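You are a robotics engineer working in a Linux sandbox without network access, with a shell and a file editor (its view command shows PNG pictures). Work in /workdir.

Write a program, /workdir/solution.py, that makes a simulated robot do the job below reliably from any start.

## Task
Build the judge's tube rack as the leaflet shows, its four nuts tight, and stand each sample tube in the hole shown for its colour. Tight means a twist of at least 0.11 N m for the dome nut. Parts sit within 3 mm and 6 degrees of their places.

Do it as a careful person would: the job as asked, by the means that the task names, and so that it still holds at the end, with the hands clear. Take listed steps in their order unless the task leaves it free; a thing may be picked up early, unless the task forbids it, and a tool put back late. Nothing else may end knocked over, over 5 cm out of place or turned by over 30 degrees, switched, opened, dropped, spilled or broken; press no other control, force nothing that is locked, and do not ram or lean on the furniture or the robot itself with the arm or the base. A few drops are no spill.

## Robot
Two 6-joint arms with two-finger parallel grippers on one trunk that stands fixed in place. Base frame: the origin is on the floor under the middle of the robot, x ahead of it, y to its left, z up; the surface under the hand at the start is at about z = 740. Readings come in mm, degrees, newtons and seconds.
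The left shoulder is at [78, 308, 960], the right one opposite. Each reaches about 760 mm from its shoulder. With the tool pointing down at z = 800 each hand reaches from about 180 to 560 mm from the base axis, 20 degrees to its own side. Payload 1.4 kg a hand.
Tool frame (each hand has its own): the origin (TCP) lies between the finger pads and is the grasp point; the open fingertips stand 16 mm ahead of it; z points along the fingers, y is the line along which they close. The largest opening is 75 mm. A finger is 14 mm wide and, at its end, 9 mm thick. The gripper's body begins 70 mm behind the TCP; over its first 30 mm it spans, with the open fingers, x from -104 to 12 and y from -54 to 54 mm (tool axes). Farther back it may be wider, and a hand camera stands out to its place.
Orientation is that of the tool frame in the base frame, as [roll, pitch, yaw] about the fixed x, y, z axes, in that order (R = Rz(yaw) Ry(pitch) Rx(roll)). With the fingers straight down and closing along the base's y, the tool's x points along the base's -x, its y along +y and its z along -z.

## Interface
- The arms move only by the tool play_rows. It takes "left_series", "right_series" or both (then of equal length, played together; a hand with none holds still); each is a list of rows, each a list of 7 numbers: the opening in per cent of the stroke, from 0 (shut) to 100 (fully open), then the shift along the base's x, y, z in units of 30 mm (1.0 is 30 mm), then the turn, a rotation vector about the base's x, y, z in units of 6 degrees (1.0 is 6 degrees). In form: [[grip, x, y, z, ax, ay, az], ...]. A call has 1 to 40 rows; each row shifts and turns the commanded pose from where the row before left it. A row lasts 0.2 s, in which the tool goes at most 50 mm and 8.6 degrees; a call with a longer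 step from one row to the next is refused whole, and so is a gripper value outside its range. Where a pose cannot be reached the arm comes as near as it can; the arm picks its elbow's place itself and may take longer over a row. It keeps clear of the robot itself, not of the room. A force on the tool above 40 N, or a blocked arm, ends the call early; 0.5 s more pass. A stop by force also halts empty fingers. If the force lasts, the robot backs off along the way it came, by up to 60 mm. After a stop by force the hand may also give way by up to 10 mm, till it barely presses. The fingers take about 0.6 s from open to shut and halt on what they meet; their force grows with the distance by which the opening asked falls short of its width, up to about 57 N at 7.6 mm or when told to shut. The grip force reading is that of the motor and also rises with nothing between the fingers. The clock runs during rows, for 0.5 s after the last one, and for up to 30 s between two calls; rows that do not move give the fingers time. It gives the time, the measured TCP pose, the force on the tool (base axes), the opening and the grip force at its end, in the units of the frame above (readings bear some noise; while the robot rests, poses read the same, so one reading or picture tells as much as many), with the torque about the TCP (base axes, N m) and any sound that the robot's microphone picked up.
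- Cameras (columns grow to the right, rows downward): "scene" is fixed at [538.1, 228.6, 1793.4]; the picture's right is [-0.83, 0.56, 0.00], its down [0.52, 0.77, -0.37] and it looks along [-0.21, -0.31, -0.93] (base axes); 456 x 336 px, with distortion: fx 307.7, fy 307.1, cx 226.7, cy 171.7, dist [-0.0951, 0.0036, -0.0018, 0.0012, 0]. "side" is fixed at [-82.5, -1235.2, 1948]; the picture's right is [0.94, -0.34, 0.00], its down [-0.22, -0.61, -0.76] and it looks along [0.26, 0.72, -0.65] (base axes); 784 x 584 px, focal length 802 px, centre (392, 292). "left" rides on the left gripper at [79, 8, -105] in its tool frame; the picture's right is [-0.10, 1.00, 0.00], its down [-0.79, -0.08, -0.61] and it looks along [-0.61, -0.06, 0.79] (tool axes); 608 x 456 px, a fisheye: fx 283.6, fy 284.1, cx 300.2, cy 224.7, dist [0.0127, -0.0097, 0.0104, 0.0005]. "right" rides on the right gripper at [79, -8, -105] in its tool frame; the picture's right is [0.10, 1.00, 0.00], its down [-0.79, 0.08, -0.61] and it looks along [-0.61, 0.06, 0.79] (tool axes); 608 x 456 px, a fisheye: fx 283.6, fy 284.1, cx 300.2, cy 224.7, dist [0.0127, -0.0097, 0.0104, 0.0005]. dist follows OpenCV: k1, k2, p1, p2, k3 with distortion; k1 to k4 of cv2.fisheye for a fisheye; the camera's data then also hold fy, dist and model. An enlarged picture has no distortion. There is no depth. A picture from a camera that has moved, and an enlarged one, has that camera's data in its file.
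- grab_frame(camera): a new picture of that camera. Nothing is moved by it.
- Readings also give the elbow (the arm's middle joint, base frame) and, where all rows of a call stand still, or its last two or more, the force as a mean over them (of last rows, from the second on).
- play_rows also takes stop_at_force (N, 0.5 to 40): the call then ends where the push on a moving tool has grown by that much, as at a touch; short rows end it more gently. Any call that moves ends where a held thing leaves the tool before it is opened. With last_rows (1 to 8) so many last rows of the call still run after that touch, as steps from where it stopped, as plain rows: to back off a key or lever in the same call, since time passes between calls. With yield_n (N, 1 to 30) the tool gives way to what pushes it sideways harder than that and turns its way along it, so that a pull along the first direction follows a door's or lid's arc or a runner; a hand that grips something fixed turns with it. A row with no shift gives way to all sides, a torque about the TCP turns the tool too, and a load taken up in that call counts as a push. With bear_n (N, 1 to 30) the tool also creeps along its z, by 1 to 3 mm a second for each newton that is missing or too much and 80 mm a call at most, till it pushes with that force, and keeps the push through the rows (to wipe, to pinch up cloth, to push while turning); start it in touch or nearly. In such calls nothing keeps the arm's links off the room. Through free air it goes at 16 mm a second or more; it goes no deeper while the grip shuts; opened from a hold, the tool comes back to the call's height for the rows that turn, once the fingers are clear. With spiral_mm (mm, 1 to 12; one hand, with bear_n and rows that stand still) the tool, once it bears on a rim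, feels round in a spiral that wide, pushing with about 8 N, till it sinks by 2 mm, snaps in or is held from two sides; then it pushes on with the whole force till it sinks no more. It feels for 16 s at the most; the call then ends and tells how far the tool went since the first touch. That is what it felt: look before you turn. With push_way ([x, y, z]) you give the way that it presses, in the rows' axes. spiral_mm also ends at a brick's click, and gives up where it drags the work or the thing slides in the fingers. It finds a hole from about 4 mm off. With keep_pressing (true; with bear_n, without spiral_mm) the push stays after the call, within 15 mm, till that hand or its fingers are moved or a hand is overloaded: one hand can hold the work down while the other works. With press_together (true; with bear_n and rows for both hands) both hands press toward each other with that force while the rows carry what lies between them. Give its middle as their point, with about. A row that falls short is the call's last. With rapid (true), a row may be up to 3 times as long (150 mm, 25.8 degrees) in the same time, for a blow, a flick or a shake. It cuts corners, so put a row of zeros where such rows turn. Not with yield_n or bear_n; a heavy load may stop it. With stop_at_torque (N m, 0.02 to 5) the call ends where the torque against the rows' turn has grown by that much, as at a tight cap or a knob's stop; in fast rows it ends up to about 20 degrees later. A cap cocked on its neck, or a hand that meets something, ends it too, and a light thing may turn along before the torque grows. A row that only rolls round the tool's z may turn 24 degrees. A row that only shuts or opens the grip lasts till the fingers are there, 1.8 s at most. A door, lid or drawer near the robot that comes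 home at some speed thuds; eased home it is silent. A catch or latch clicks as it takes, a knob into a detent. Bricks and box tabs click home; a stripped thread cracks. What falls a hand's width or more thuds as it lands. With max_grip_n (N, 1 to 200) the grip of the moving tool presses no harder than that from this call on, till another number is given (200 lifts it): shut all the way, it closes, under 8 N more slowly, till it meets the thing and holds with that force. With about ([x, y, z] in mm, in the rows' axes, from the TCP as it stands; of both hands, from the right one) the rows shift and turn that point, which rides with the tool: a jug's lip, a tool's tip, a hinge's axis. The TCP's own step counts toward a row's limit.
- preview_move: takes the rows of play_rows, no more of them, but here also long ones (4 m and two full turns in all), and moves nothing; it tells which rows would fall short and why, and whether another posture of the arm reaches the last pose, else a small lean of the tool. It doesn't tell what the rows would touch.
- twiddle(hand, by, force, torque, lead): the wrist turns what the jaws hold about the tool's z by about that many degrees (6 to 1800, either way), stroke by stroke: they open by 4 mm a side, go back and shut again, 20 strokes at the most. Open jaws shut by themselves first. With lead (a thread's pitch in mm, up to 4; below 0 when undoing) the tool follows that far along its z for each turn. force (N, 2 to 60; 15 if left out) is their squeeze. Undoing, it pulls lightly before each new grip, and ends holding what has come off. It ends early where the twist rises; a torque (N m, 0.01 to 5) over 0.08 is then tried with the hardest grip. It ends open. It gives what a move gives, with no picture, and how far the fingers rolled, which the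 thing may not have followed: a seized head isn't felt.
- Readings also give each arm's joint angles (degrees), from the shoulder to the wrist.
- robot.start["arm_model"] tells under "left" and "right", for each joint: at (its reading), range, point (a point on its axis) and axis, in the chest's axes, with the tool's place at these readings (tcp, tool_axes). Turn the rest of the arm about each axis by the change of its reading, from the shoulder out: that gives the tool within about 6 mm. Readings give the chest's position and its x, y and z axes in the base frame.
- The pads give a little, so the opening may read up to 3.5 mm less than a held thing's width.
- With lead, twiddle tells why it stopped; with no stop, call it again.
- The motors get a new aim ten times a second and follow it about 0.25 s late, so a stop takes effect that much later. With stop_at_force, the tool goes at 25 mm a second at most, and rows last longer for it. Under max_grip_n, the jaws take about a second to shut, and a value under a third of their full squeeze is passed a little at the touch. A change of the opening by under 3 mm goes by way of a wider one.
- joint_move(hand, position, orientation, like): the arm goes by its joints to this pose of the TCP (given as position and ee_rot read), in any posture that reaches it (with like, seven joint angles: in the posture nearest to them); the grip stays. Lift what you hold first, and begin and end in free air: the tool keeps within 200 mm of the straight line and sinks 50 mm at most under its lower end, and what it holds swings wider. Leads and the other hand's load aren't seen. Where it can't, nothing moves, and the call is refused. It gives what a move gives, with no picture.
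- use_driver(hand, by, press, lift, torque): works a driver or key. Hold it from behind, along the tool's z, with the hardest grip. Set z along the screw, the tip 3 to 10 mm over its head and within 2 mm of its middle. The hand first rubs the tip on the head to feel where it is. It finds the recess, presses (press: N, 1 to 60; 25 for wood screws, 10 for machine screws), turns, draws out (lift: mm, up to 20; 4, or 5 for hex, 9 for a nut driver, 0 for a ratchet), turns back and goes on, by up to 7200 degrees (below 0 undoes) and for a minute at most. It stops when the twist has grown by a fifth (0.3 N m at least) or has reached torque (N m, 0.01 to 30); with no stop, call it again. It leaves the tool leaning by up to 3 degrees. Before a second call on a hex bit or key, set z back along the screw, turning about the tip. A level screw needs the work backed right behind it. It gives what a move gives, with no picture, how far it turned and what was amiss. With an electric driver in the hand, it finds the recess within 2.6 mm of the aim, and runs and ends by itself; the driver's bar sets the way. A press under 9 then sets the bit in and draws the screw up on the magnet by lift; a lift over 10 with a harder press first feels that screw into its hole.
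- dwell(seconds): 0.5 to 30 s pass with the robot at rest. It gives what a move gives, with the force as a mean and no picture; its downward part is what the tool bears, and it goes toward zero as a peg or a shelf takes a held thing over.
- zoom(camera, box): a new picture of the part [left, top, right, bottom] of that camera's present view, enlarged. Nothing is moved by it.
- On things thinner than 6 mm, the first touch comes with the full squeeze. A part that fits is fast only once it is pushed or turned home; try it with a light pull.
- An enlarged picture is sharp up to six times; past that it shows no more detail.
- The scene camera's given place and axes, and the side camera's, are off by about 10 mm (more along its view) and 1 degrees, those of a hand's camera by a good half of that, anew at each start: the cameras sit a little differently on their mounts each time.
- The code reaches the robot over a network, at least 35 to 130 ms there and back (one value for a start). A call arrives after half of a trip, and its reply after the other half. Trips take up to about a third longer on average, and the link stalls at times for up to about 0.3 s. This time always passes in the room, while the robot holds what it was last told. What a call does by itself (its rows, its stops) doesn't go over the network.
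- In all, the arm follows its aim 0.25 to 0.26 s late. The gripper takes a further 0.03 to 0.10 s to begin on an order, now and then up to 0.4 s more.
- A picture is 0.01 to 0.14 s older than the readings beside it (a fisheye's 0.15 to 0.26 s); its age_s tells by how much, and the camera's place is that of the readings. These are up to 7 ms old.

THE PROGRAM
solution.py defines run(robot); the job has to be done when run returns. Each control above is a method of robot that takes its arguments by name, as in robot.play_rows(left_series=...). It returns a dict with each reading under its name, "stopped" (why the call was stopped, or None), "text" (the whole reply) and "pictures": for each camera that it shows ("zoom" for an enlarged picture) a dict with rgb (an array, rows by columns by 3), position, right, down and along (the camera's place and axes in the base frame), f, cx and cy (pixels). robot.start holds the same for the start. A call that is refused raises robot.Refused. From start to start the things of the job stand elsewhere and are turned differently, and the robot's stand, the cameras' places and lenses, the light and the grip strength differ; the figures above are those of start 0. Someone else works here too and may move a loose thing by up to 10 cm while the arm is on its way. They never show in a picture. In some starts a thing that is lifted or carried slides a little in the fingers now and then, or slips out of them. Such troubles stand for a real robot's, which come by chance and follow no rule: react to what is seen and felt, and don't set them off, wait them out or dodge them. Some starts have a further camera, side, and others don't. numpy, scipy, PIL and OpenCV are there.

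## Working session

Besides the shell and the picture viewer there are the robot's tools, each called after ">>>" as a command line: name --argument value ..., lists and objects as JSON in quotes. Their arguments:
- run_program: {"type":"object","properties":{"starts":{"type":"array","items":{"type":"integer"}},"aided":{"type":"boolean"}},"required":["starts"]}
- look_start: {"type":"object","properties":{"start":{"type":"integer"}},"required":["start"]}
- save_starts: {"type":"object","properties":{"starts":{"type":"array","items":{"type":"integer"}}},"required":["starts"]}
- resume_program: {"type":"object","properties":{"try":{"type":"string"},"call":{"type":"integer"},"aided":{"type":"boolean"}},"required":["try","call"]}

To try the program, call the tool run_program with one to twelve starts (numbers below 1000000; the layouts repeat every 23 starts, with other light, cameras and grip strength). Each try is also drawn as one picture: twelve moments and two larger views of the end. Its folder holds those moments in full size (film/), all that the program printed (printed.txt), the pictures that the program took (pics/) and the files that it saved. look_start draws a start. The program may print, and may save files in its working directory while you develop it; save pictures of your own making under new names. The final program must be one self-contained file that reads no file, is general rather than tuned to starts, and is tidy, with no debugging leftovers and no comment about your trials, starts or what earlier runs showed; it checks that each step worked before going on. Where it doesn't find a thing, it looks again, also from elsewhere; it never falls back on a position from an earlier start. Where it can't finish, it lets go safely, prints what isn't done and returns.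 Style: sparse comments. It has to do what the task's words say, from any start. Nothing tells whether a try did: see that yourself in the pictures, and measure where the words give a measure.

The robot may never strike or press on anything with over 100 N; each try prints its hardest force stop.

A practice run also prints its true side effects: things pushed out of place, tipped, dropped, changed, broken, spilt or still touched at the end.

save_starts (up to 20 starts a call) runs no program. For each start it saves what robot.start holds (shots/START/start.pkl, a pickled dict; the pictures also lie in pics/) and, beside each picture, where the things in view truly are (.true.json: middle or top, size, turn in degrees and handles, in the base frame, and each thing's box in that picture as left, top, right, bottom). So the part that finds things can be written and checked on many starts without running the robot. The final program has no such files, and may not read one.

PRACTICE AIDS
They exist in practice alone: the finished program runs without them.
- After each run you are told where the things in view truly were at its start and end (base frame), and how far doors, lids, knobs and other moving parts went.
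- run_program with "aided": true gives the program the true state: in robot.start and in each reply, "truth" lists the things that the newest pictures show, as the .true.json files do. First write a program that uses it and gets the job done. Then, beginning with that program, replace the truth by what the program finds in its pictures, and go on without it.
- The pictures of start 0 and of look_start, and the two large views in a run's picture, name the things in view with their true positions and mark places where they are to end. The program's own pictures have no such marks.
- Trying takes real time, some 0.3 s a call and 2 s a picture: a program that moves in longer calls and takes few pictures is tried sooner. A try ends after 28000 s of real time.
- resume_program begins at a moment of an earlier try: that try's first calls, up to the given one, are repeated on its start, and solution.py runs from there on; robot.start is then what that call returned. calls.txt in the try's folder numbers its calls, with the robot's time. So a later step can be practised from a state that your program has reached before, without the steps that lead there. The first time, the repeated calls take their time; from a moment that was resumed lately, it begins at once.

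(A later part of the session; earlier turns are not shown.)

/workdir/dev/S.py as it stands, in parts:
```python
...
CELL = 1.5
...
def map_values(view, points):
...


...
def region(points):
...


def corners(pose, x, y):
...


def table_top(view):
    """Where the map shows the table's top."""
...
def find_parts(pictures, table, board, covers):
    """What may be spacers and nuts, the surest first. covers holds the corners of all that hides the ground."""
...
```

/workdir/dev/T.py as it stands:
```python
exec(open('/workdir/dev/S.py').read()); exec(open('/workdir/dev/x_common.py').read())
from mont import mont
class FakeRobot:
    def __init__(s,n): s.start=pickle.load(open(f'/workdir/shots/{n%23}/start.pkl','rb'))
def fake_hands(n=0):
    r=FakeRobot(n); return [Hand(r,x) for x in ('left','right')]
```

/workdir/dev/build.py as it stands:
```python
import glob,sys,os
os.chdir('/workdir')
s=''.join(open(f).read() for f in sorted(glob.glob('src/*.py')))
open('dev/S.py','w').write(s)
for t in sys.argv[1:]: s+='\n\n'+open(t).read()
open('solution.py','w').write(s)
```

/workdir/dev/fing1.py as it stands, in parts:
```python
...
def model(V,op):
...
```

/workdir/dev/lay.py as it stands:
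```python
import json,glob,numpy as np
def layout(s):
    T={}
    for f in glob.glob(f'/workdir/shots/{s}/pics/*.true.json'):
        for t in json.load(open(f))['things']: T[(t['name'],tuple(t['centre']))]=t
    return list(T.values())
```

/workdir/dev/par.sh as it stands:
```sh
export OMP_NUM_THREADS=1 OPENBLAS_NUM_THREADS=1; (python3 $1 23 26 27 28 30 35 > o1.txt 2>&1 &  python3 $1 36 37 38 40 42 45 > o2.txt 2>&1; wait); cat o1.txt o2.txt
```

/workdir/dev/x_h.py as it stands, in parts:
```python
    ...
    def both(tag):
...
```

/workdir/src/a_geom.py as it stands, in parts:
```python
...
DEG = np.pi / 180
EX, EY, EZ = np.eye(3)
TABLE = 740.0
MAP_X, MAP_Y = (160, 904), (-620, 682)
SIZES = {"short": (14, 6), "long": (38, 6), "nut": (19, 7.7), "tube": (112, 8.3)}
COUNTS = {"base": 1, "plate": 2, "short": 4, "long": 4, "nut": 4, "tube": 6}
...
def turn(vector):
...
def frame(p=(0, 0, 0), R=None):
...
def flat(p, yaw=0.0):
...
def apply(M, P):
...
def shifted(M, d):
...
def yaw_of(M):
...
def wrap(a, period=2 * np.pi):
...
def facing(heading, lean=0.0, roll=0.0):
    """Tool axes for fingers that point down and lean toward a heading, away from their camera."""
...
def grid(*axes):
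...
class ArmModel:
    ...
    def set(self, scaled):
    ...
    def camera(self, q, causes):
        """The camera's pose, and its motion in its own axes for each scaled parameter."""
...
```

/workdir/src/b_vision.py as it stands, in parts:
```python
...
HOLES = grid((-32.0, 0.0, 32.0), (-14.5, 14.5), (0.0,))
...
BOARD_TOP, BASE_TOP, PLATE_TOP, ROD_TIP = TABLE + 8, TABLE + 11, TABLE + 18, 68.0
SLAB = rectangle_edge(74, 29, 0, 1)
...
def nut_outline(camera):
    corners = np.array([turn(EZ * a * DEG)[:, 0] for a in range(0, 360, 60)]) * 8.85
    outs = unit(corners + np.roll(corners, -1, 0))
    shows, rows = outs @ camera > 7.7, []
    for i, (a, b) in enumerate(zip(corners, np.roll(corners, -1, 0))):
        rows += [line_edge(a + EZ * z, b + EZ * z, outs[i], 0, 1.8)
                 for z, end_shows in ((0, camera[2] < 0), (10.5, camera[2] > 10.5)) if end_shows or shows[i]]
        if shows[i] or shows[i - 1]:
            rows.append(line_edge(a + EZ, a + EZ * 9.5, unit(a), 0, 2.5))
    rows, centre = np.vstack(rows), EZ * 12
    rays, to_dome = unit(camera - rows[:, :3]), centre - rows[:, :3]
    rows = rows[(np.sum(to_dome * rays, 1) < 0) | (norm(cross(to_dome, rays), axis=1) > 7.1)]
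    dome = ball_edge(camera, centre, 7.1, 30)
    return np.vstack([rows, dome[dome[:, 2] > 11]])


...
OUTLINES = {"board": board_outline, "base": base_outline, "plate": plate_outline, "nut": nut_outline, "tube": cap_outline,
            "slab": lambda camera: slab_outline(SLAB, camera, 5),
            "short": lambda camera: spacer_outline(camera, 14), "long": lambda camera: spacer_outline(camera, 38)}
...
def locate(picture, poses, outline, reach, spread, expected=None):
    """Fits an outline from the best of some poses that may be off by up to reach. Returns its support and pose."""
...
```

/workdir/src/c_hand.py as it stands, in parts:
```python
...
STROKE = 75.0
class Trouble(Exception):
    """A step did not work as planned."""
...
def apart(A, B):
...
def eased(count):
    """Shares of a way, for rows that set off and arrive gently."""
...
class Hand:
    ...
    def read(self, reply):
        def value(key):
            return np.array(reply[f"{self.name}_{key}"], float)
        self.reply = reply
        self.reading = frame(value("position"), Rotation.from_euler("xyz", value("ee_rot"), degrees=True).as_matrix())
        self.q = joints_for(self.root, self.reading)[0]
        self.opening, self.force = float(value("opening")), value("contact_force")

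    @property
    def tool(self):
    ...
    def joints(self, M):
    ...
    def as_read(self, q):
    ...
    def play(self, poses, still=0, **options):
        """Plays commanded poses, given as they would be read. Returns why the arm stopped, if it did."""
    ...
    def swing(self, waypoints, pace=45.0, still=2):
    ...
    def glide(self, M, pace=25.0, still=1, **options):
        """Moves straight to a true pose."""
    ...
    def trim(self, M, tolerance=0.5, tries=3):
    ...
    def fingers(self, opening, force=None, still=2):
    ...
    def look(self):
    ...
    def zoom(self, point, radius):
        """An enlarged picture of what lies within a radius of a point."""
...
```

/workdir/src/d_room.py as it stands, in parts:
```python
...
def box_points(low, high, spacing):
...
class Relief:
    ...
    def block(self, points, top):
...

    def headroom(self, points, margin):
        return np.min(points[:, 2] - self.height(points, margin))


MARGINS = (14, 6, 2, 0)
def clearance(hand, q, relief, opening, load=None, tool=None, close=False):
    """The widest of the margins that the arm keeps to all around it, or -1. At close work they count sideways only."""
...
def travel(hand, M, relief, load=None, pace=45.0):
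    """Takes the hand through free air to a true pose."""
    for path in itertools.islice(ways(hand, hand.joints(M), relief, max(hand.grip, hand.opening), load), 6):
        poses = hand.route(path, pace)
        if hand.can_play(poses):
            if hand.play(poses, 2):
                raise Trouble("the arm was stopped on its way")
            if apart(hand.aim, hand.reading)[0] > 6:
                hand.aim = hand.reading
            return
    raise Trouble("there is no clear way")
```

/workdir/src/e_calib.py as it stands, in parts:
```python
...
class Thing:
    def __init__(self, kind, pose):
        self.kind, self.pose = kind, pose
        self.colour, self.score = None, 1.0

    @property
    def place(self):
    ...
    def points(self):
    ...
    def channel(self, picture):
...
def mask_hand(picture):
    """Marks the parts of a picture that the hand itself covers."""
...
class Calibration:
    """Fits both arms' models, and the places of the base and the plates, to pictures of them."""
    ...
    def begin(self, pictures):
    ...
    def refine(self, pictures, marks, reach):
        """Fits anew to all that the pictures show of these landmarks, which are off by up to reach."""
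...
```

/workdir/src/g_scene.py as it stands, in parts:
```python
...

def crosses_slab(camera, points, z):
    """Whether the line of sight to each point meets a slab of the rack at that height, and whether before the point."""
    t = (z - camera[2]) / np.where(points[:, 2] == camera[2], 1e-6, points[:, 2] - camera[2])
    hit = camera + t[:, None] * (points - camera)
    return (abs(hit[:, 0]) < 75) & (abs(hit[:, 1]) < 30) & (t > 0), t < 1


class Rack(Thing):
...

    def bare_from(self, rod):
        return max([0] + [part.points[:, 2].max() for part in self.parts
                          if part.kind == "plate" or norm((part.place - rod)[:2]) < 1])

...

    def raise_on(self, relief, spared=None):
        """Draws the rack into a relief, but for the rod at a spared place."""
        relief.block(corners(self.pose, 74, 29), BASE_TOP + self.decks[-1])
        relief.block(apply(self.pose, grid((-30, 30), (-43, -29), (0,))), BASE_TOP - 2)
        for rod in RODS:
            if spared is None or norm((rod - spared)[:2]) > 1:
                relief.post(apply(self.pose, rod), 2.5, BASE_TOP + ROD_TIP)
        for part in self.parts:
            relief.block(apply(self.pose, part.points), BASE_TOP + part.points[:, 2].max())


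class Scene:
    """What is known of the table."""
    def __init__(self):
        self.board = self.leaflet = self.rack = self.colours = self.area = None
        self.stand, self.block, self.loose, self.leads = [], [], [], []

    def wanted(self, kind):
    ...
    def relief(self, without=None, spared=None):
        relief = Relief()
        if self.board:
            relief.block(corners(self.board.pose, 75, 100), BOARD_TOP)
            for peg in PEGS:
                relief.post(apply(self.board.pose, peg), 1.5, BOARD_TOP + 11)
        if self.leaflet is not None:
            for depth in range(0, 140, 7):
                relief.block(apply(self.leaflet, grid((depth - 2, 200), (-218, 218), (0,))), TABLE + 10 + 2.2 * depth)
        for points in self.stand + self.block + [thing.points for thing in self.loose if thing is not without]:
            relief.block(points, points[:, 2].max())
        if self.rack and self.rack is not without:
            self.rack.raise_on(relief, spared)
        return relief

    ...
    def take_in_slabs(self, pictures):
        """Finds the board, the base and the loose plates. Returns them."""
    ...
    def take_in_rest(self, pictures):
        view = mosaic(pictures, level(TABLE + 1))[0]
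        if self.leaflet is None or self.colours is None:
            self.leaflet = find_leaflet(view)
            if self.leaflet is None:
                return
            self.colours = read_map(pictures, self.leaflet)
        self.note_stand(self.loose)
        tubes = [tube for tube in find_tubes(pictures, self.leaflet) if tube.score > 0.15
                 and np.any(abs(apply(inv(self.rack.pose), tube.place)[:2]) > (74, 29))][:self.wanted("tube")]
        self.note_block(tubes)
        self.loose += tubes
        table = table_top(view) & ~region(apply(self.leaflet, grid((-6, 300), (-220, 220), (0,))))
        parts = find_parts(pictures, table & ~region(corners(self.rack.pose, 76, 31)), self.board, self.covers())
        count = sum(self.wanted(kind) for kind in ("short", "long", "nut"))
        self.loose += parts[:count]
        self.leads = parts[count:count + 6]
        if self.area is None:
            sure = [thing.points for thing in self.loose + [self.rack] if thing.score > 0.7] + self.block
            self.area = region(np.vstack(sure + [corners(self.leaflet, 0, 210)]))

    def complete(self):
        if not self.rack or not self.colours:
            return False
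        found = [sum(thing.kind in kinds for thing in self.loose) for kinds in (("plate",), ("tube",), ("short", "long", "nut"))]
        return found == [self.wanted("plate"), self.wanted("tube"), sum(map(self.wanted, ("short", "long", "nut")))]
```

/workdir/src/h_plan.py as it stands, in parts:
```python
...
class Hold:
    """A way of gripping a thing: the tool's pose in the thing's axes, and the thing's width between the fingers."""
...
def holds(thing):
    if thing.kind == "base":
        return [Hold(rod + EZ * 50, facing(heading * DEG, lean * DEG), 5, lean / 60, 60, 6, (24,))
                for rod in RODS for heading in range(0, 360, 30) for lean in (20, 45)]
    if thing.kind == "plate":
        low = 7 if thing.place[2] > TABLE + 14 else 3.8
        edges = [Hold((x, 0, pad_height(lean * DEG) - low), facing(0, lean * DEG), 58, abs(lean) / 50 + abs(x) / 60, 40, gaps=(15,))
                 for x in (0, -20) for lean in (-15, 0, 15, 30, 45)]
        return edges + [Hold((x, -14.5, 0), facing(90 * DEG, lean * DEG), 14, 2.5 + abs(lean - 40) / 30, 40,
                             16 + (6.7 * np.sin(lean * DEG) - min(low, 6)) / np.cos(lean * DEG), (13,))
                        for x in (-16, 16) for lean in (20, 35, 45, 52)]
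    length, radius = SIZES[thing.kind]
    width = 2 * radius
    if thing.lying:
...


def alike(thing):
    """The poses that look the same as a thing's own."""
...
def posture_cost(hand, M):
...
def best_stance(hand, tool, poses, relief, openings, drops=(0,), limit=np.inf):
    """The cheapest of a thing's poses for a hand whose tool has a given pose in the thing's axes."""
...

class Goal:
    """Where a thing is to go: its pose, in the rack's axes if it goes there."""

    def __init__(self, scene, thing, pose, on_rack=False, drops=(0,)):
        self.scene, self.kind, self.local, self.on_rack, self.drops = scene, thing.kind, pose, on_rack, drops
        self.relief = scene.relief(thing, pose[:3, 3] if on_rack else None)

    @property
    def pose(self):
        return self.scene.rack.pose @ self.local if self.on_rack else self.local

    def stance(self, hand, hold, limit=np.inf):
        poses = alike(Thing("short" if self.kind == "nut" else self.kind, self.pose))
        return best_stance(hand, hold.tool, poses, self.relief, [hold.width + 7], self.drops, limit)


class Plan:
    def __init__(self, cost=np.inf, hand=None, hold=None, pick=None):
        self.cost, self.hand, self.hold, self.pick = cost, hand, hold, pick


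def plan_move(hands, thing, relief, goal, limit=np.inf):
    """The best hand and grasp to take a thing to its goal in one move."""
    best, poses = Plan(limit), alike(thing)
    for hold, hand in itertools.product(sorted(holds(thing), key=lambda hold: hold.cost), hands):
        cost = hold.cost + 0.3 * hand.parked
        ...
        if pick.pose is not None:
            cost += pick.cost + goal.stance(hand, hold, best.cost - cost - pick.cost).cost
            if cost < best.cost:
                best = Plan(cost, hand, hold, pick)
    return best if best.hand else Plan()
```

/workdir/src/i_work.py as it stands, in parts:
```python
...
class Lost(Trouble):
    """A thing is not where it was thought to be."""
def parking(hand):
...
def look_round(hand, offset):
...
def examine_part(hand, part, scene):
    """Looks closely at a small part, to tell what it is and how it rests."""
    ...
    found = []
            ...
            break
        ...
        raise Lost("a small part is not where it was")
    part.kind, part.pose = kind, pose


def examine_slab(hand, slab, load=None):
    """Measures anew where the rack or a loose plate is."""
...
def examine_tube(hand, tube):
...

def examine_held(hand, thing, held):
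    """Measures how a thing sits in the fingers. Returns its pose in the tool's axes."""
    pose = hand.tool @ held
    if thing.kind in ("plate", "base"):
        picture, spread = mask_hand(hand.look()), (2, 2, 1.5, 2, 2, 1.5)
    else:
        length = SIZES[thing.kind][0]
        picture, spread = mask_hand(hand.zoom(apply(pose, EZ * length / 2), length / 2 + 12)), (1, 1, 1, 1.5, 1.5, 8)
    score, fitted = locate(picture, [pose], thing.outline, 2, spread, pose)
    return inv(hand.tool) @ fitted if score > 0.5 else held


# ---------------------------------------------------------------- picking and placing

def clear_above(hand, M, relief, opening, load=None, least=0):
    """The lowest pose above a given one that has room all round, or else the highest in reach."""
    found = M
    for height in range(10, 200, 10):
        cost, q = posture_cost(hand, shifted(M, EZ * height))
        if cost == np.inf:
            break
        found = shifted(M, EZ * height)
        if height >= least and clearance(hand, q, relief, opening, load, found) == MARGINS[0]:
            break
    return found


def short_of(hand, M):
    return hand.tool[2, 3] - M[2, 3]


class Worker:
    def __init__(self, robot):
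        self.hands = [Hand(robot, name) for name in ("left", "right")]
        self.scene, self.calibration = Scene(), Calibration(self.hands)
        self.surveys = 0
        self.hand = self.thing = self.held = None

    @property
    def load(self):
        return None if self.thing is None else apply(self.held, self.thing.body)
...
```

```bash
cd /workdir; python3 - <<'E'
import re
def sub(path, a, b, n=1):
    s=open(path).read(); assert a in s, (path, a); open(path,'w').write(s.replace(a,b,n))
sub('src/a_geom.py','"nut": (19, 7.7)','"nut": (18.5, 7.5)')
sub('src/b_vision.py','for a in range(0, 360, 60)]) * 8.85','for a in range(0, 360, 60)]) * 8.6')
sub('src/b_vision.py','outs @ camera > 7.7','outs @ camera > 7.5')
sub('src/b_vision.py','(10.5, camera[2] > 10.5)','(10.2, camera[2] > 10.2)')
sub('src/b_vision.py','a + EZ * 9.5','a + EZ * 9.2')
sub('src/b_vision.py','np.vstack(rows), EZ * 12','np.vstack(rows), EZ * 11.6')
sub('src/b_vision.py','axis=1) > 7.1)','axis=1) > 6.9)')
sub('src/b_vision.py','centre, 7.1, 30)','centre, 6.9, 30)')
sub('src/b_vision.py','dome[:, 2] > 11]','dome[:, 2] > 10.7]')
sub('src/d_room.py','''    """Takes the hand through free air to a true pose."""''','''    """Takes the hand through free air to a true pose. Returns why the arm stopped, if it did."""''')
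sub('src/d_room.py','''            if hand.play(poses, 2):
                raise Trouble("the arm was stopped on its way")
            if apart(hand.aim, hand.reading)[0] > 6:
                hand.aim = hand.reading
            return
''','''            stopped = hand.play(poses, 2)
            if load is None and apart(hand.aim, hand.reading)[0] > 6:
                hand.aim = hand.reading
            return stopped
''')
sub('src/d_room.py','''    def headroom(self''','''    def room(self, points):
        """How far points are from all that stands on the table."""
        if "room" not in self.widened:
            self.widened["room"] = cv2.distanceTransform(np.uint8(self.z <= TABLE), cv2.DIST_L2, 5) * self.CELL
        return self.height(points, "room")

    def headroom(self''')
sub('src/e_calib.py','self.colour, self.score = None, 1.0','self.colour, self.score = None, 1.0\n        self.examined = self.tight = False')
sub('src/g_scene.py','''    def bare_from(self''','''    def open_seats(self):
        """The kind of part that comes next, and the places that still lack one."""
        for kind, seats in STEPS:
            seats = [seat for seat in seats if not any(part.kind == kind and norm(part.place - seat) < 1 for part in self.parts)]
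            if seats:
                return kind, sorted(seats, key=lambda seat: abs(seat[0]) * 10 - apply(self.pose, seat)[0])
        return None, []

    def bare_from(self''')
sub('src/g_scene.py','def crosses_slab','''STEPS = [("short", RODS), ("plate", [EZ * 18]), ("long", RODS + EZ * 18), ("plate", [EZ * 60]),
         ("nut", RODS + EZ * 60), ("tube", HOLES)]
SMALL = ("short", "long", "nut")


def crosses_slab''')
sub('src/g_scene.py','self.colours = self.area = None','self.colours = self.table = None')
sub('src/g_scene.py','''        table = table_top(view) & ~region(apply(self.leaflet, grid((-6, 300), (-220, 220), (0,))))
        parts = find_parts(pictures, table & ~region''','''        self.table = table_top(view) & ~region(apply(self.leaflet, grid((-6, 300), (-220, 220), (0,))))
        parts = find_parts(pictures, self.table & ~region''')
sub('src/g_scene.py','''for kind in ("short", "long", "nut"))
''','''for kind in SMALL)
''')
sub('src/g_scene.py','''        if self.area is None:
            sure = [thing.points for thing in self.loose + [self.rack] if thing.score > 0.7] + self.block
            self.area = region(np.vstack(sure + [corners(self.leaflet, 0, 210)]))
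''','''
    def on_table(self, points, margin):
        inside = cv2.distanceTransform(np.uint8(np.pad(self.table, 1)), cv2.DIST_L2, 3)[1:-1, 1:-1] * CELL
        return map_values(inside, points) > margin
''')
sub('src/g_scene.py','''(("plate",), ("tube",), ("short", "long", "nut"))]''','''(("plate",), ("tube",), SMALL)]''')
sub('src/g_scene.py','''sum(map(self.wanted, ("short", "long", "nut")))''','''sum(map(self.wanted, SMALL))''')
sub('src/h_plan.py','''        return [Hold(rod + EZ * 50, facing(heading * DEG, lean * DEG), 5, lean / 60, 60, 6, (24,))
                for rod in RODS for heading in range(0, 360, 30) for lean in (20, 45)]''','''        return [Hold(rod + EZ * 50, facing(np.arctan2(rod[1], rod[0]) + (side + skew) * DEG, lean * DEG), 5,
                     abs(skew) / 15 + abs(lean - 30) / 40, 60, 6, (24,))
                for rod in RODS for side in (90, -90) for skew in (0, -20, 20, -40, 40) for lean in (10, 30, 45)]''')
s=open('src/h_plan.py').read()
a=s.index('class Goal:'); b=s.index('class Plan:')
s=s[:a]+'''class Goal:
    """Where a thing is to go: its pose, in the rack's axes if it goes there."""
    DROPS = {"short": (0, 15, 30, 45), "long": (0, 15), "tube": (1, 6, 12)}

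    def __init__(self, scene, thing, pose, on_rack=False):
        self.scene, self.kind, self.local, self.on_rack = scene, thing.kind, pose, on_rack
        self.drops = self.DROPS.get(self.kind, (0,)) if on_rack else (0, 4) if self.kind == "plate" else (0,)
        self.relief = scene.relief(thing, pose[:3, 3] if on_rack else None)

    @property
    def pose(self):
        return self.scene.rack.pose @ self.local if self.on_rack else self.local

    def stance(self, hand, tool, width, limit=np.inf):
        poses = alike(Thing("short" if self.kind == "nut" else self.kind, self.pose))
        return best_stance(hand, tool, poses, self.relief, [width + (20 if self.kind == "base" else 7)], self.drops, limit)


'''+s[b:]
s=s.replace('''    def __init__(self, cost=np.inf, hand=None, hold=None, pick=None):
        self.cost, self.hand, self.hold, self.pick = cost, hand, hold, pick
''','''    def __init__(self, cost=np.inf, thing=None, hand=None, hold=None, pick=None, goal=None):
        self.cost, self.thing, self.hand, self.hold, self.pick, self.goal = cost, thing, hand, hold, pick, goal
''')
s=s.replace('''def plan_move(hands, thing, relief, goal, limit=np.inf):''','''def plan_move(hands, thing, goal, limit=np.inf):''')
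s=s.replace('''    best, poses = Plan(limit), alike(thing)
''','''    best, poses, relief = Plan(limit), alike(thing), goal.scene.relief(thing)
''')
s=s.replace('goal.stance(hand, hold, best.cost','goal.stance(hand, hold.tool, hold.width, best.cost')
s=s.replace('best = Plan(cost, hand, hold, pick)','best = Plan(cost, thing, hand, hold, pick, goal)')
s+='''

def spans(hands, points):
    """How far points are from each arm's shoulder, seen from above."""
    return np.array([norm((points - hand.root)[..., :2], axis=-1) for hand in hands])


def spaced(options, count, distance):
    """The first of some poses that differ from each other."""
    chosen = []
    for pose in options:
        if len(chosen) < count and all(np.dot(apart(pose, other), (1, 100)) > distance for other in chosen):
            chosen.append(pose)
    return chosen


def free_spots(scene, hands, thing):
    """Poses in which a thing could be set down on the table within easy reach, the best first."""
    spots, relief = grid(np.arange(250, 600, 15), np.arange(-450, 451, 15), (TABLE,)), scene.relief(thing)
    if thing.kind == "plate":
        poses = np.array([flat(spot + EZ * 4, a * DEG) for spot in spots[::2] for a in range(0, 180, 30)])
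        room = relief.room(poses[:, None, :3, 3] + SLAB[::6, :3] @ poses[:, :3, :3].transpose(0, 2, 1)).min(1)
    else:
        poses = np.array([frame(spot) for spot in spots])
        room = relief.room(spots)
    places = poses[:, :3, 3]
    far = spans(hands, places)
    cost = np.maximum(75 - room, 0) / 15 + np.maximum(far.max(0) - 430, 0) / 60 + np.maximum(far.min(0) - 440, 0) / 20 \\
        + np.maximum(320 - places[:, 0], 0) / 50
    usable = (room > 24) & scene.on_table(places, 100 if thing.kind == "plate" else 50)
    return spaced(poses[usable][cost[usable].argsort()], 8, 70)


def site_costs(hands, relief, poses):
    """How awkward it would be to build the rack in each of some poses, and how much room it would have."""
    def placed(points):
        return poses[:, None, :3, 3] + points @ poses[:, :3, :3].transpose(0, 2, 1)
    rods = placed(RODS)
    far = spans(hands, rods)
    room = relief.room(placed(np.vstack([box_points((-74, -29, 0), (74, 29, 1), 20), grid((-30, 0, 30), (-43,), (0,))]))).min(1)
    tall = (relief.height(rods, 60) > TABLE + 80).mean(1)
    return (np.maximum(far.min(0).max(1) - 435, 0) / 14) ** 2 + np.maximum(far.max(0).mean(1) - 520, 0) / 45 + 2 * tall \\
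        + np.maximum(290 - rods[..., 0].min(1), 0) / 35 + np.maximum(50 - room, 0) / 25 + 0.7 * poses[:, 0, 0] ** 2, room


def plan_site(scene, hands, gain):
    """A move of the base to where the hands can work on it better by at least that gain."""
    rack, relief = scene.rack, scene.relief(scene.rack)
    poses = np.array([flat(place, a * DEG) for place in grid(np.arange(250, 500, 12), np.arange(-400, 401, 15), (BASE_TOP,))
                      for a in range(0, 360, 15)])
    costs, room = site_costs(hands, relief, poses)
    usable = (room > 18) & scene.on_table(poses[:, :3, 3], 80) & (costs < site_costs(hands, relief, rack.pose[None])[0] - gain)
    best = Plan()
    for pose in spaced(poses[usable][costs[usable].argsort()], 24, 55):
        cost = site_costs(hands, relief, pose[None])[0][0] + apart(pose, rack.pose)[1] / 2
        plan = plan_move(hands, rack, Goal(scene, rack, pose), best.cost - cost)
        if plan.hand:
            best, plan.cost = plan, plan.cost + cost
    return best


def plan_part(scene, hands, pairs):
    """The best move for one of some things, each given with its seat: straight there, or else to a handier place."""
    best = Plan()
    for rank, (thing, seat) in enumerate(pairs):
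        if best.hand and not np.array_equal(seat, pairs[rank - 1][1]):
            break
        plan = plan_move(hands, thing, Goal(scene, thing, frame(seat), True), min(best.cost, 9))
        best = plan if plan.hand else best
    if best.hand:
        return best
    for thing, seat in pairs:
        goal = Goal(scene, thing, frame(seat), True)
        best = plan_move(hands, thing, goal)
        for spot in free_spots(scene, hands, thing) if thing.kind != "tube" else []:
            moved = copy.copy(thing)
            thing.pose, moved.pose = spot, thing.pose
            onward = plan_move(hands, thing, goal, 6).cost
            thing.pose = moved.pose
            plan = plan_move(hands, thing, Goal(scene, thing, spot), best.cost - onward - 2) if onward < np.inf else Plan()
            if plan.hand:
                return plan
        if best.hand:
            return best
    return best


def plan_view(scene, hands, point):
    """A hand and a pose from which its camera sees a point from near by."""
    relief, options = scene.relief(), []
    for hand, heading, lean, height in itertools.product(hands, range(0, 360, 20), (0, 20, 40, 55), (75, 110, 150)):
        M = frame(point + EZ * height, facing(heading * DEG, lean * DEG)) @ frame((0, 0, -lean / 2))
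        cost, q = posture_cost(hand, M)
        options.append((cost + lean / 40 + height / 40 + 0.3 * hand.parked, hand, M, q))
    for cost, hand, M, q in sorted(options, key=lambda option: option[0]):
        sight = np.linspace(point + EZ * 12, apply(M, hand.model.mount[:3, 3]), 30)[4:]
        if cost < np.inf and clearance(hand, q, relief, 50, tool=M) == MARGINS[0] and relief.headroom(sight, 2) > 0:
            return hand, M
    raise Trouble("a place cannot be seen from near by")


NUT_GAP = 24


def nut_grip(foot, heading, height):
    """The tool over a nut's seat, with the fingertips at a height above it."""
    return frame(foot + EZ * (16 + height), facing(heading))


def plan_strokes(scene, hands, nut):
    """The hand that can best turn a nut, and the first and last heading of its swing."""
    foot = apply(scene.rack.pose, nut.place)
    relief, best = scene.relief(nut, nut.place), (-np.inf, None, 0, 0)
    for hand in hands:
        ahead, run = np.arctan2(*(foot - hand.root)[1::-1]), []
        for heading in ahead + np.arange(110, -111, -10) * DEG:
            M = nut_grip(foot, heading, 3)
            cost, q = posture_cost(hand, M)
            free = cost < 3.5 and clearance(hand, q, relief, NUT_GAP, tool=M, close=True) >= 0
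            run = (run + [(heading, cost)])[-19:] if free else []
            worth = len(run) - 4 * np.mean([cost for _, cost in run] or [0])
            if len(run) > 6 and worth > best[0]:
                best = (worth, hand, run[0][0], run[-1][0])
    return best[1:]
'''
open('src/h_plan.py','w').write(s)
sub('src/g_scene.py','self.rack.raise_on(relief, spared)','self.rack.raise_on(relief, without, spared)')
sub('src/g_scene.py','''    def raise_on(self, relief, spared=None):
        """Draws the rack into a relief, but for the rod at a spared place."""''','''    def raise_on(self, relief, without, spared):
        """Draws the rack into a relief, but for one of its parts and the rod at a spared place."""''')
sub('src/g_scene.py','''        for part in self.parts:
            relief.block(apply(self.pose, part.points), BASE_TOP + part.points[:, 2].max())''','''        for part in self.parts:
            if part is not without:
                relief.block(apply(self.pose, part.points), BASE_TOP + part.points[:, 2].max())''')

s=open('src/i_work.py').read()
a=s.index('def examine_held')
s=s[:a].replace('    part.kind, part.pose = kind, pose\n','    part.kind, part.pose, part.examined = kind, pose, True\n')+'''def examine_held(hand, thing, held):
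    """Measures how a thing sits in the fingers. Returns its pose in the tool's axes."""
    pose = hand.tool @ held
    if thing.kind == "plate":
        picture, spread = mask_hand(hand.look()), (2, 2, 1.5, 2, 2, 1.5)
    else:
        length = SIZES[thing.kind][0]
        picture, spread = mask_hand(hand.zoom(apply(pose, EZ * length / 2), length / 2 + 12)), (1, 1, 1, 1.5, 1.5, 8)
    score, fitted = locate(thing.channel(picture), [pose], thing.outline, 2, spread, pose)
    return inv(hand.tool) @ fitted if score > 0.5 else held


def examine_seat(hand, rack, part):
    """Whether a part is seen in its place on the rack, and the pose that it has there."""
    pose = rack.pose @ part.pose
    if part.kind == "plate":
        score, fitted = locate(mask_hand(hand.look()), [pose], OUTLINES["slab"], 2, (2, 2, 4, 3, 3, 1), pose)
        return score > 0.35 and abs(apply(inv(pose) @ fitted, RODS)[:, 2]).max() < 4, fitted
    picture = mask_hand(hand.zoom(apply(pose, EZ * (105 if part.kind == "tube" else SIZES[part.kind][0] / 2)), 30))
    if part.kind == "nut":
        trials = [pose @ flat(EZ * z, a * DEG) for a in range(0, 60, 10) for z in (0.5, 2.5, 4.5)]
        score, fitted = locate(picture, trials, part.outline, 1.5, (1, 1, 1.5, 2, 2, 10))
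    else:
        score, fitted = locate(part.channel(picture), [pose], part.outline, 5 if part.kind == "tube" else 2, (2, 2, 1, 1, 1, 1), pose)
    return score > 0.45, fitted


# ---------------------------------------------------------------- picking and placing

def clear_above(hand, M, relief, opening, load=None, least=0):
    """The lowest pose above a given one that has room all round, or else the highest in reach."""
    found = M
    for height in range(10, 260, 10):
        cost, q = posture_cost(hand, shifted(M, EZ * height))
        if cost == np.inf:
            break
        found = shifted(M, EZ * height)
        if height >= least and clearance(hand, q, relief, opening, load, found) == MARGINS[0]:
            break
    return found


def short_of(hand, M):
    return hand.tool[2, 3] - M[2, 3]


class Worker:
    def __init__(self, robot):
        self.hands = [Hand(robot, name) for name in ("left", "right")]
        self.scene, self.calibration = Scene(), Calibration(self.hands)
        self.surveys = 0
        self.hand = self.thing = self.held = self.gripped = None

    @property
    def load(self):
        """Points on the held thing in the tool's axes. The heavy base is given room to sag."""
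        if self.thing is None:
            return None
        return apply(self.held, box_points((-82, -50, -35), (82, 37, 0), 12) if self.thing.kind == "base" else self.thing.body)

    def carry(self, stopped=None):
        """Checks that a move ran to its end, and that what the hand held is still in it."""
        if self.thing and self.hand.opening < max(self.gripped - 4, self.gripped / 3):
            kind, self.thing = self.thing.kind, None
            raise Lost(f"a {kind} slipped out of the fingers")
        if stopped:
            raise Trouble("the arm was stopped")

    def rise(self, hand, least=0):
        relief = self.scene.relief(self.thing)
        self.carry(hand.glide(clear_above(hand, hand.tool, relief, max(hand.grip, hand.opening), self.load, least)))

    def go(self, hand, M):
        self.carry(travel(hand, M, self.scene.relief(self.thing), self.load))

    def park(self, hand):
        if not hand.parked:
            self.rise(hand)
            self.go(hand, parking(hand))
            hand.parked = True

    def use(self, hand):
        for other in self.hands:
            if other is not hand:
                self.park(other)
        self.hand, hand.parked = hand, False

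    def survey(self):
        """Looks over the table with both hands' cameras, from a little elsewhere each time."""
        for hand in self.hands:
            if self.scene.rack:
                self.park(hand)
            hand.grip, hand.parked = STROKE, True
            hand.swing([hand.joints(parking(hand))])
        offset = turn(EZ * 2.4 * self.surveys) @ np.array([22, 0, 12]) * (self.surveys > 0)
        pictures = [picture for hand in self.hands for picture in look_round(hand, offset)]
        self.surveys += 1
        self.take_in(pictures)

    def take_in(self, pictures):
        if self.scene.rack:
            self.scene.take_in_slabs([mask_hand(picture) for picture in pictures])
        else:
            self.calibration.begin(pictures)
            self.calibration.refine(pictures, self.scene.take_in_slabs(pictures), 10)
        if self.scene.rack:
            self.scene.take_in_rest(pictures)

    def view(self, point):
        hand, M = plan_view(self.scene, self.hands, point)
        self.use(hand)
        hand.grip = 50
        self.go(hand, M)
        hand.play([], 1)
        return hand

    def examine(self, hand, thing):
        if thing.kind in ("base", "plate"):
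            examine_slab(hand, thing)
        elif thing.kind == "tube":
            examine_tube(hand, thing)
        else:
            examine_part(hand, thing, self.scene)

    def pick(self, plan):
        """Picks a thing up. Returns False if a closer look calls for another plan."""
        thing, hand, hold = plan.thing, plan.hand, plan.hold
        self.use(hand)
        hand.grip = plan.pick.opening
        over = clear_above(hand, plan.pick.pose @ hold.tool, self.scene.relief(), hand.grip, least=60)
        self.go(hand, over)
        hand.play([], 1)
        before = copy.copy(thing)
        self.examine(hand, thing)
        if (thing.kind, thing.lying) != (before.kind, before.lying) or norm(thing.middle - before.middle) > 12:
            return False
        near = [pose for pose in alike(thing) if apart(pose, plan.pick.pose)[1] < 32 * DEG]
        stance = best_stance(hand, hold.tool, near, self.scene.relief(thing), [hand.grip])
        if stance.pose is None:
            return False
        grasp = stance.pose @ hold.tool
        self.carry(hand.glide(shifted(grasp, over[:3, 3] - (plan.pick.pose @ hold.tool)[:3, 3]), still=0))
        self.carry(hand.glide(shifted(grasp, EZ * 22)))
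        hand.trim(shifted(grasp, EZ * 22), 1.0)
        self.carry(hand.onward(grasp, still=2))
        if short_of(hand, grasp) > 5:
            raise Trouble("the fingers met something on their way down")
        hand.trim(grasp, 0.7, 2)
        self.held = inv(hand.tool) @ stance.pose
        if thing.kind in SIZES:
            self.held[1, 3] = inv(hold.tool)[1, 3]
        hand.fingers(0, hold.force)
        if not max(-3.8, -hold.width / 2) < hand.opening - hold.width < 3:
            hand.fingers(stance.opening)
            thing.examined = False
            raise Trouble(f"the fingers missed the {thing.kind}")
        self.thing, self.gripped = thing, hand.opening
        self.scene.loose = [other for other in self.scene.loose if other is not thing]
        self.rise(hand, 20)
        return True

    def let_go(self, opening):
        self.hand.fingers(opening)
        thing, self.thing = self.thing, None
        return thing

    def hover(self, goal, height):
        """Brings the held thing over its goal, measuring both. Returns the stance there."""
        hand = self.hand
        stance = goal.stance(hand, inv(self.held), self.gripped + 1.5)
        if stance.pose is None:
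            raise Trouble(f"the {goal.kind} cannot reach its place in this grip")
        spin = inv(goal.pose) @ stance.pose
        self.go(hand, clear_above(hand, shifted(stance.pose @ inv(self.held), EZ * height), self.scene.relief(self.thing),
                                  hand.opening, self.load))
        for _ in range(3 * (goal.kind != "base")):
            aim = shifted(goal.pose @ spin @ inv(self.held), EZ * height)
            self.carry(hand.glide(aim, still=2))
            hand.trim(aim, 1.0, 1)
            self.carry(hand.play([], 1))
            self.held = examine_held(hand, self.thing, self.held)
            if goal.on_rack:
                examine_slab(hand, self.scene.rack, self.load)
            length, angle = apart(hand.tool @ self.held, shifted(goal.pose @ spin, EZ * height))
            if length < 4 and angle < 4 * DEG:
                break
        stance.pose = goal.pose @ spin
        return stance

    def put_down(self, goal):
        """Sets the held thing down on the table."""
        hand = self.hand
        stance = self.hover(goal, 15)
        end = shifted(stance.pose @ inv(self.held), EZ * (stance.drop - 0.5))
        self.carry(hand.glide(end, 10, 2) if goal.kind == "base" else hand.onward(end, 6, 2))
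        thing = self.let_go(stance.opening)
        thing.pose = stance.pose
        if thing.kind != "base":
            self.scene.loose.append(thing)
        self.rise(hand, 50)
        hand.play([], 1)
        self.examine(hand, thing)

    def thread_on(self, goal):
        """Lowers the held thing over a rod or into a hole of the rack, and lets go."""
        hand, rack = self.hand, self.scene.rack
        entry = {"plate": ROD_TIP + 4, "tube": 60}.get(goal.kind, ROD_TIP) - goal.local[2, 3]
        depth, leeway = (7, 5.5) if goal.kind == "nut" else (9, 3)
        for offset in ((0, 0), (0, 0), (2, 0), (-2, 0), (0, 2), (0, -2)):
            stance = self.hover(goal, entry + 10)
            seat = stance.pose @ frame((*offset, 0)) @ inv(self.held)
            hand.trim(shifted(seat, EZ * (entry + 3)), 0.4)
            probe = shifted(seat, EZ * (entry - depth))
            self.carry(hand.onward(probe, 5, 2))
            if short_of(hand, probe) < leeway:
                break
            self.carry(hand.glide(shifted(seat, EZ * (entry + 10))))
        else:
            raise Trouble(f"the {goal.kind} does not go in")
        if goal.kind != "nut":
            self.carry(hand.onward(shifted(seat, EZ * (stance.drop + 1)), 10, 2))
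        part = Thing(goal.kind, goal.local)
        part.colour = self.let_go(stance.opening).colour
        rack.parts.append(part)
        self.rise(hand, 30)
        hand.play([], 1)
        if not examine_seat(hand, rack, part)[0]:
            self.confirm(part)

    def confirm(self, part):
        """Looks at a part of the rack from elsewhere, and strikes it off if it is not there."""
        rack = self.scene.rack
        top = SIZES[part.kind][0] if part.kind in SIZES else 0
        hand = self.view(apply(rack.pose, part.place + EZ * top))
        examine_slab(hand, rack)
        if not examine_seat(hand, rack, part)[0]:
            rack.parts.remove(part)
            raise Lost(f"a {part.kind} is not in its place")

    def screw_down(self, nut):
        """Turns a nut stroke by stroke till it seats, and tightens it."""
        rack = self.scene.rack
        hand, first, last = plan_strokes(self.scene, self.hands, nut)
        if hand is None:
            raise Trouble("no hand can turn a nut")

        def grip(heading, height):
            return nut_grip(apply(rack.pose, nut.place), heading, height)

        def arc(start, end, height, pace, **options):
            headings = start + (end - start) * eased(int(abs(end - start) / (pace * DEG)) + 1)
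            return hand.play([hand.as_read(hand.joints(grip(a, height))) for a in headings], 1, **options)

        self.use(hand)
        hand.grip = NUT_GAP
        self.go(hand, clear_above(hand, grip(first, 3), self.scene.relief(), NUT_GAP, least=30))
        hand.play([], 1)
        examine_slab(hand, rack)
        there, pose = examine_seat(hand, rack, nut)
        if not there:
            return self.confirm(nut)
        sixth = 60 * DEG
        heading = first - (first - yaw_of(pose)) % sixth
        self.carry(hand.glide(grip(heading, 25), still=0))
        self.carry(hand.glide(grip(heading, 6), 10))
        turned = 0
        while turned < 11 * 2 * np.pi:
            height = max(3, 6 - 0.8 * turned / (2 * np.pi))
            hand.fingers(0, 20)
            if not 12 < hand.opening < 18:
                hand.fingers(NUT_GAP)
                return self.confirm(nut)
            stopped = arc(heading, last, height - 2.5, 8, stop_at_torque=0.1)
            reached = heading + wrap(yaw_of(hand.tool) - np.pi - heading + 2.5) - 2.5
            turned += heading - reached
            hand.fingers(NUT_GAP)
            heading = first - (first - reached) % sixth
            self.carry(arc(reached, heading, height, 8))
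            if stopped:
                examine_slab(hand, rack)
                hand.fingers(0, 200, 3)
                for _ in range(int((heading - last) / (4 * DEG))):
                    self.carry(arc(heading, heading - 4 * DEG, height, 4))
                    heading -= 4 * DEG
                    twists = [hand.twist]
                    while len(twists) < 4 and np.mean(twists) > 0.19:
                        hand.play([], 1)
                        twists.append(hand.twist)
                    nut.tight = len(twists) == 4 and np.mean(twists) > 0.22
                    if nut.tight:
                        break
                self.carry(arc(heading, heading + 2 * DEG, height, 4))
                hand.fingers(NUT_GAP)
                if nut.tight:
                    self.rise(hand, 30)
                    hand.play([], 1)
                    examine_slab(hand, rack)
                    return self.confirm(nut) if not examine_seat(hand, rack, nut)[0] else None
                reached, heading = heading, first - (first - heading) % sixth
                self.carry(arc(reached, heading, height, 8))
        raise Trouble("a nut does not seat")
'''
open('src/i_work.py','w').write(s)
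sub('src/c_hand.py','''value("contact_force")
''','''value("contact_force")
        self.twist = value("moment")[2]
''')
open('src/j_job.py','w').write('''

# ---------------------------------------------------------------- the job

class Job(Worker):
    def __init__(self, robot):
        super().__init__(robot)
        self.stale, self.sited = True, False

    def wanted_pairs(self):
        """The loose things that could go onto the rack next, each with its seat."""
        kind, seats = self.scene.rack.open_seats()
        things = sorted((thing for thing in self.scene.loose if thing.kind == kind), key=lambda thing: thing.place[0])
        return [(thing, seat) for seat in seats for thing in things
                if kind != "tube" or thing.colour == self.scene.colours[norm(HOLES - seat, axis=1).argmin()]]

    def follow_lead(self):
        """Looks closely at a small part of doubtful kind, or at something that may be one."""
        scene = self.scene
        doubtful = [thing for thing in scene.loose if thing.kind in SMALL and not thing.examined]
        surplus = [thing for thing in doubtful if sum(other.kind == thing.kind for other in scene.loose) > scene.wanted(thing.kind)]
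        if scene.rack.open_seats()[0] not in SMALL or not doubtful + scene.leads:
            raise Lost(f"no {scene.rack.open_seats()[0]} is to be seen")
        thing = (sorted(surplus or doubtful, key=lambda thing: thing.score) + scene.leads)[0]
        scene.leads = [lead for lead in scene.leads if lead is not thing]
        try:
            examine_part(self.view(thing.middle), thing, scene)
        except Trouble:
            scene.loose = [other for other in scene.loose if other is not thing]
        else:
            if thing not in scene.loose:
                scene.loose.append(thing)

    def move(self, plan):
        if self.pick(plan):
            (self.thread_on if plan.goal.on_rack else self.put_down)(plan.goal)

    def advance(self):
        """Does the next thing that is to be done. Returns False if nothing is left."""
        scene = self.scene
        if self.stale:
            self.survey()
            if not scene.rack or not scene.colours:
                raise Lost("the base or the leaflet is not to be seen")
            self.stale = False
        elif not self.sited:
            plan = plan_site(scene, self.hands, 2.5)
            self.sited = not plan.hand
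            if plan.hand:
                self.move(plan)
        elif any(part.kind == "nut" and not part.tight for part in scene.rack.parts):
            self.screw_down(next(part for part in scene.rack.parts if part.kind == "nut" and not part.tight))
        elif not scene.rack.open_seats()[1]:
            return False
        elif not self.wanted_pairs():
            self.follow_lead()
        else:
            plan = plan_part(scene, self.hands, self.wanted_pairs())
            if not plan.hand:
                raise Lost(f"no {scene.rack.open_seats()[0]} can be reached")
            self.move(plan)
        return True

    def recover(self, trouble):
        """Frees the hand after a step that went wrong."""
        hand = self.hand
        self.stale = self.stale or isinstance(trouble, Lost)
        if hand and not hand.parked:
            hand.shunned.append((hand.q, 1.0))
            self.rise(hand, 20)
        if self.thing:
            for spot in free_spots(self.scene, self.hands, self.thing):
                goal = Goal(self.scene, self.thing, spot)
                if goal.stance(hand, inv(self.held), self.gripped + 1.5).pose is not None:
                    return self.put_down(goal)

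    def work(self):
        setbacks, trouble, most = 0, None, 0
        while setbacks < 6:
            try:
                if trouble:
                    trouble, last = None, trouble
                    self.recover(last)
                elif not self.advance():
                    break
            except Trouble as error:
                trouble, setbacks = error, setbacks + 1
                print("Setback:", error)
            built = sum(1 + part.tight for part in self.scene.rack.parts) if self.scene.rack else 0
            if built > most:
                most, setbacks = built, 0
        for hand in self.hands:
            self.park(hand)
        print("Still to do:", self.scene.rack.open_seats()[0])


def run(robot):
    Job(robot).work()
''')
E
python3 dev/build.py; cd dev; cat > t_plan.py <<'E'
from T import *
import sys
def scene(n):
    sc,scaled=pickle.load(open(f'scene{n}.pkl','rb')); hands=fake_hands()
    for h,s in zip(hands,scaled): h.model.set(s)
    return sc,hands
def lean(M): return np.degrees(np.arctan2(-M[2,0],-M[2,2]))
def simulate(n,sc,hands):
    t0=time.time(); job=Job(FakeRobot(0)); job.scene=sc; job.hands=hands
    out='%d (%.0f,%.0f) c%.1f'%(n,*sc.rack.place[:2],site_costs(hands,sc.relief(sc.rack),sc.rack.pose[None])[0][0])
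    p=plan_site(sc,hands,2.5)
    if p.hand: sc.rack.pose=p.goal.pose; out+=' -> (%.0f,%.0f,%.0f) %s c%.1f'%(*sc.rack.place[:2],yaw_of(sc.rack.pose)/DEG,p.hand.name[0],p.cost)
    out+=' t%.0f'%(time.time()-t0); last=None
    while sc.rack.open_seats()[1]:
        kind,seats=sc.rack.open_seats()
        if kind!=last: out+=' '+kind+':'; last=kind
        pairs=job.wanted_pairs()
        if not pairs: out+=' -'; sc.rack.parts.append(Thing(kind,frame(seats[0]))); continue
        p=plan_part(sc,hands,pairs)
        if not p.hand:
            t=pairs[0][0]; out+=' X(%.0f,%.0f)'%tuple(t.place[:2]); sc.loose.remove(t); sc.rack.parts.append(Thing(kind,frame(seats[0]))); continue
        out+=' %s%.0f/%.0f'%(p.hand.name[0],lean(p.hold.tool),p.cost)
        if p.goal.on_rack:
            sc.loose.remove(p.thing); part=Thing(kind,p.goal.local); sc.rack.parts.append(part)
            if kind=='nut':
                h,a,b=plan_strokes(sc,hands,part); out+='[%s%.0f]'%(h.name[0] if h else 'X',(a-b)/DEG)
        else: out+='>'; p.thing.pose=p.goal.pose
    print(out,'t%.0f'%(time.time()-t0),flush=True)
if __name__=='__main__':
  for n in map(int,sys.argv[1:]): simulate(n,*scene(n))
E
bash par.sh t_scene.py | cut -c1-150; bash par.sh t_plan.py
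```

```text
23 t24 True p758 p758 t82 t62 t61 t44 t41 t39 l92 l86 s84 l82 s82 n81 l80 n78 n77 n76 s71 n70 | n50 n48 s47 3 1
Traceback (most recent call last):
  File "/workdir/dev/t_scene.py", line 10, in <module>
    z=sc.relief().z.T[140:520,130:720][::-1,::-1]; cv2.imwrite(f'leaf{n}.png',cv2.applyColorMap(np.uint8(np.clip(np.sqrt(z-740)*22,0,255)),cv2.COLORMA
      ~~~~~~~~~^^
  File "<string>", line 1356, in relief
  File "<string>", line 865, in points
  File "<string>", line 860, in body
TypeError: 'float' object cannot be interpreted as an integer
36 t24 True p758 p758 t81 t71 t70 t62 t43 t35 l90 l89 s89 l88 s88 s82 n79 n79 n79 n77 l71 n67 | s39 s36 3 1
Traceback (most recent call last):
  File "/workdir/dev/t_scene.py", line 10, in <module>
    z=sc.relief().z.T[140:520,130:720][::-1,::-1]; cv2.imwrite(f'leaf{n}.png',cv2.applyColorMap(np.uint8(np.clip(np.sqrt(z-740)*22,0,255)),cv2.COLORMA
      ~~~~~~~~~^^
  File "<string>", line 1356, in relief
  File "<string>", line 865, in points
  File "<string>", line 860, in body
TypeError: 'float' object cannot be interpreted as an integer
Traceback (most recent call last):
  File "/workdir/dev/t_plan.py", line 30, in <module>
    for n in map(int,sys.argv[1:]): simulate(n,*scene(n))
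                                    ~~~~~~~~^^^^^^^^^^^^^
  File "/workdir/dev/t_plan.py", line 10, in simulate
    out='%d (%.0f,%.0f) c%.1f'%(n,*sc.rack.place[:2],site_costs(hands,sc.relief(sc.rack),sc.rack.pose[None])[0][0])
                                                                      ~~~~~~~~~^^^^^^^^^
  File "<string>", line 1356, in relief
  File "<string>", line 865, in points
  File "<string>", line 860, in body
TypeError: 'float' object cannot be interpreted as an integer
Traceback (most recent call last):
  File "/workdir/dev/t_plan.py", line 30, in <module>
    for n in map(int,sys.argv[1:]): simulate(n,*scene(n))
                                    ~~~~~~~~^^^^^^^^^^^^^
  File "/workdir/dev/t_plan.py", line 10, in simulate
    out='%d (%.0f,%.0f) c%.1f'%(n,*sc.rack.place[:2],site_costs(hands,sc.relief(sc.rack),sc.rack.pose[None])[0][0])
                                                                      ~~~~~~~~~^^^^^^^^^
  File "<string>", line 1356, in relief
  File "<string>", line 865, in points
  File "<string>", line 860, in body
TypeError: 'float' object cannot be interpreted as an integer
```

```bash
cd /workdir; sed -i 's/"nut": (18.5, 7.5)/"nut": (19, 7.5)/' src/a_geom.py; python3 dev/build.py; cd dev; bash par.sh t_scene.py | cut -c1-150
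```

```text
23 t21 True p758 p758 t82 t62 t61 t44 t41 t39 l92 l86 s84 l82 s82 n81 l80 n78 n77 n76 s71 n70 | n50 n48 s47 3 1
26 t23 True p758 p758 t80 t80 t60 t48 t34 t34 s100 s98 s97 l95 s93 l91 l90 n86 n84 n84 n83 l81 | s56 s54 n52 s52 n52 s52 3 1
27 t22 True p758 p758 t84 t79 t74 t70 t56 t47 l96 l93 l92 s90 l88 s86 n83 s83 s82 n81 n80 n71 | n53 n53 n52 n52 s51 n49 3 1
28 t23 True p758 p758 t81 t81 t80 t64 t61 t47 l100 l94 l89 s88 s87 s83 n83 s83 n82 l82 n81 s76 | s58 n52 n51 s50 s48 n47 3 1
30 t25 True p758 p758 t84 t78 t78 t74 t59 t50 l95 l92 l90 s88 s87 s85 s81 n81 n80 n78 n76 l74 | n53 n49 n38 3 1
35 t26 True p758 p758 t80 t67 t51 t51 t49 t49 l92 l88 l83 s82 n81 s78 n77 s76 s76 n75 n74 l74 | s43 n41 s41 3 1
351.464
36 t22 True p758 p758 t81 t71 t70 t62 t43 t35 l90 l89 s89 l88 s88 s82 n79 n79 n79 n77 l71 n67 | s39 s36 3 1
37 t21 True p758 p758 t77 t74 t72 t66 t56 t52 l87 l86 s84 l82 n78 s78 n78 n74 l73 n73 s73 n70 | n52 s50 s49 s45 n43 s35 3 1
38 t23 True p758 p758 t78 t77 t69 t69 t68 t63 l93 l88 s87 l87 l87 s86 s80 s80 n78 n78 n77 n75 | n56 n55 s53 s53 n53 s53 3 1
40 t24 True p758 p758 t84 t70 t63 t58 t56 t43 l88 l86 l85 s85 n81 s76 n76 n76 n73 s72 s64 n60 | s60 s59 n56 n54 s53 n51 3 1
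42 t24 True p758 p758 t80 t68 t67 t65 t54 t49 l95 l91 s89 l88 l88 s86 s85 s81 n80 n80 n80 n79 | n41 3 1
45 t25 True p758 p758 t82 t78 t75 t71 t60 t56 l93 l91 l90 s87 l85 s84 n81 s80 n79 s79 n78 n78 | s55 n39 3 1
352.46
```

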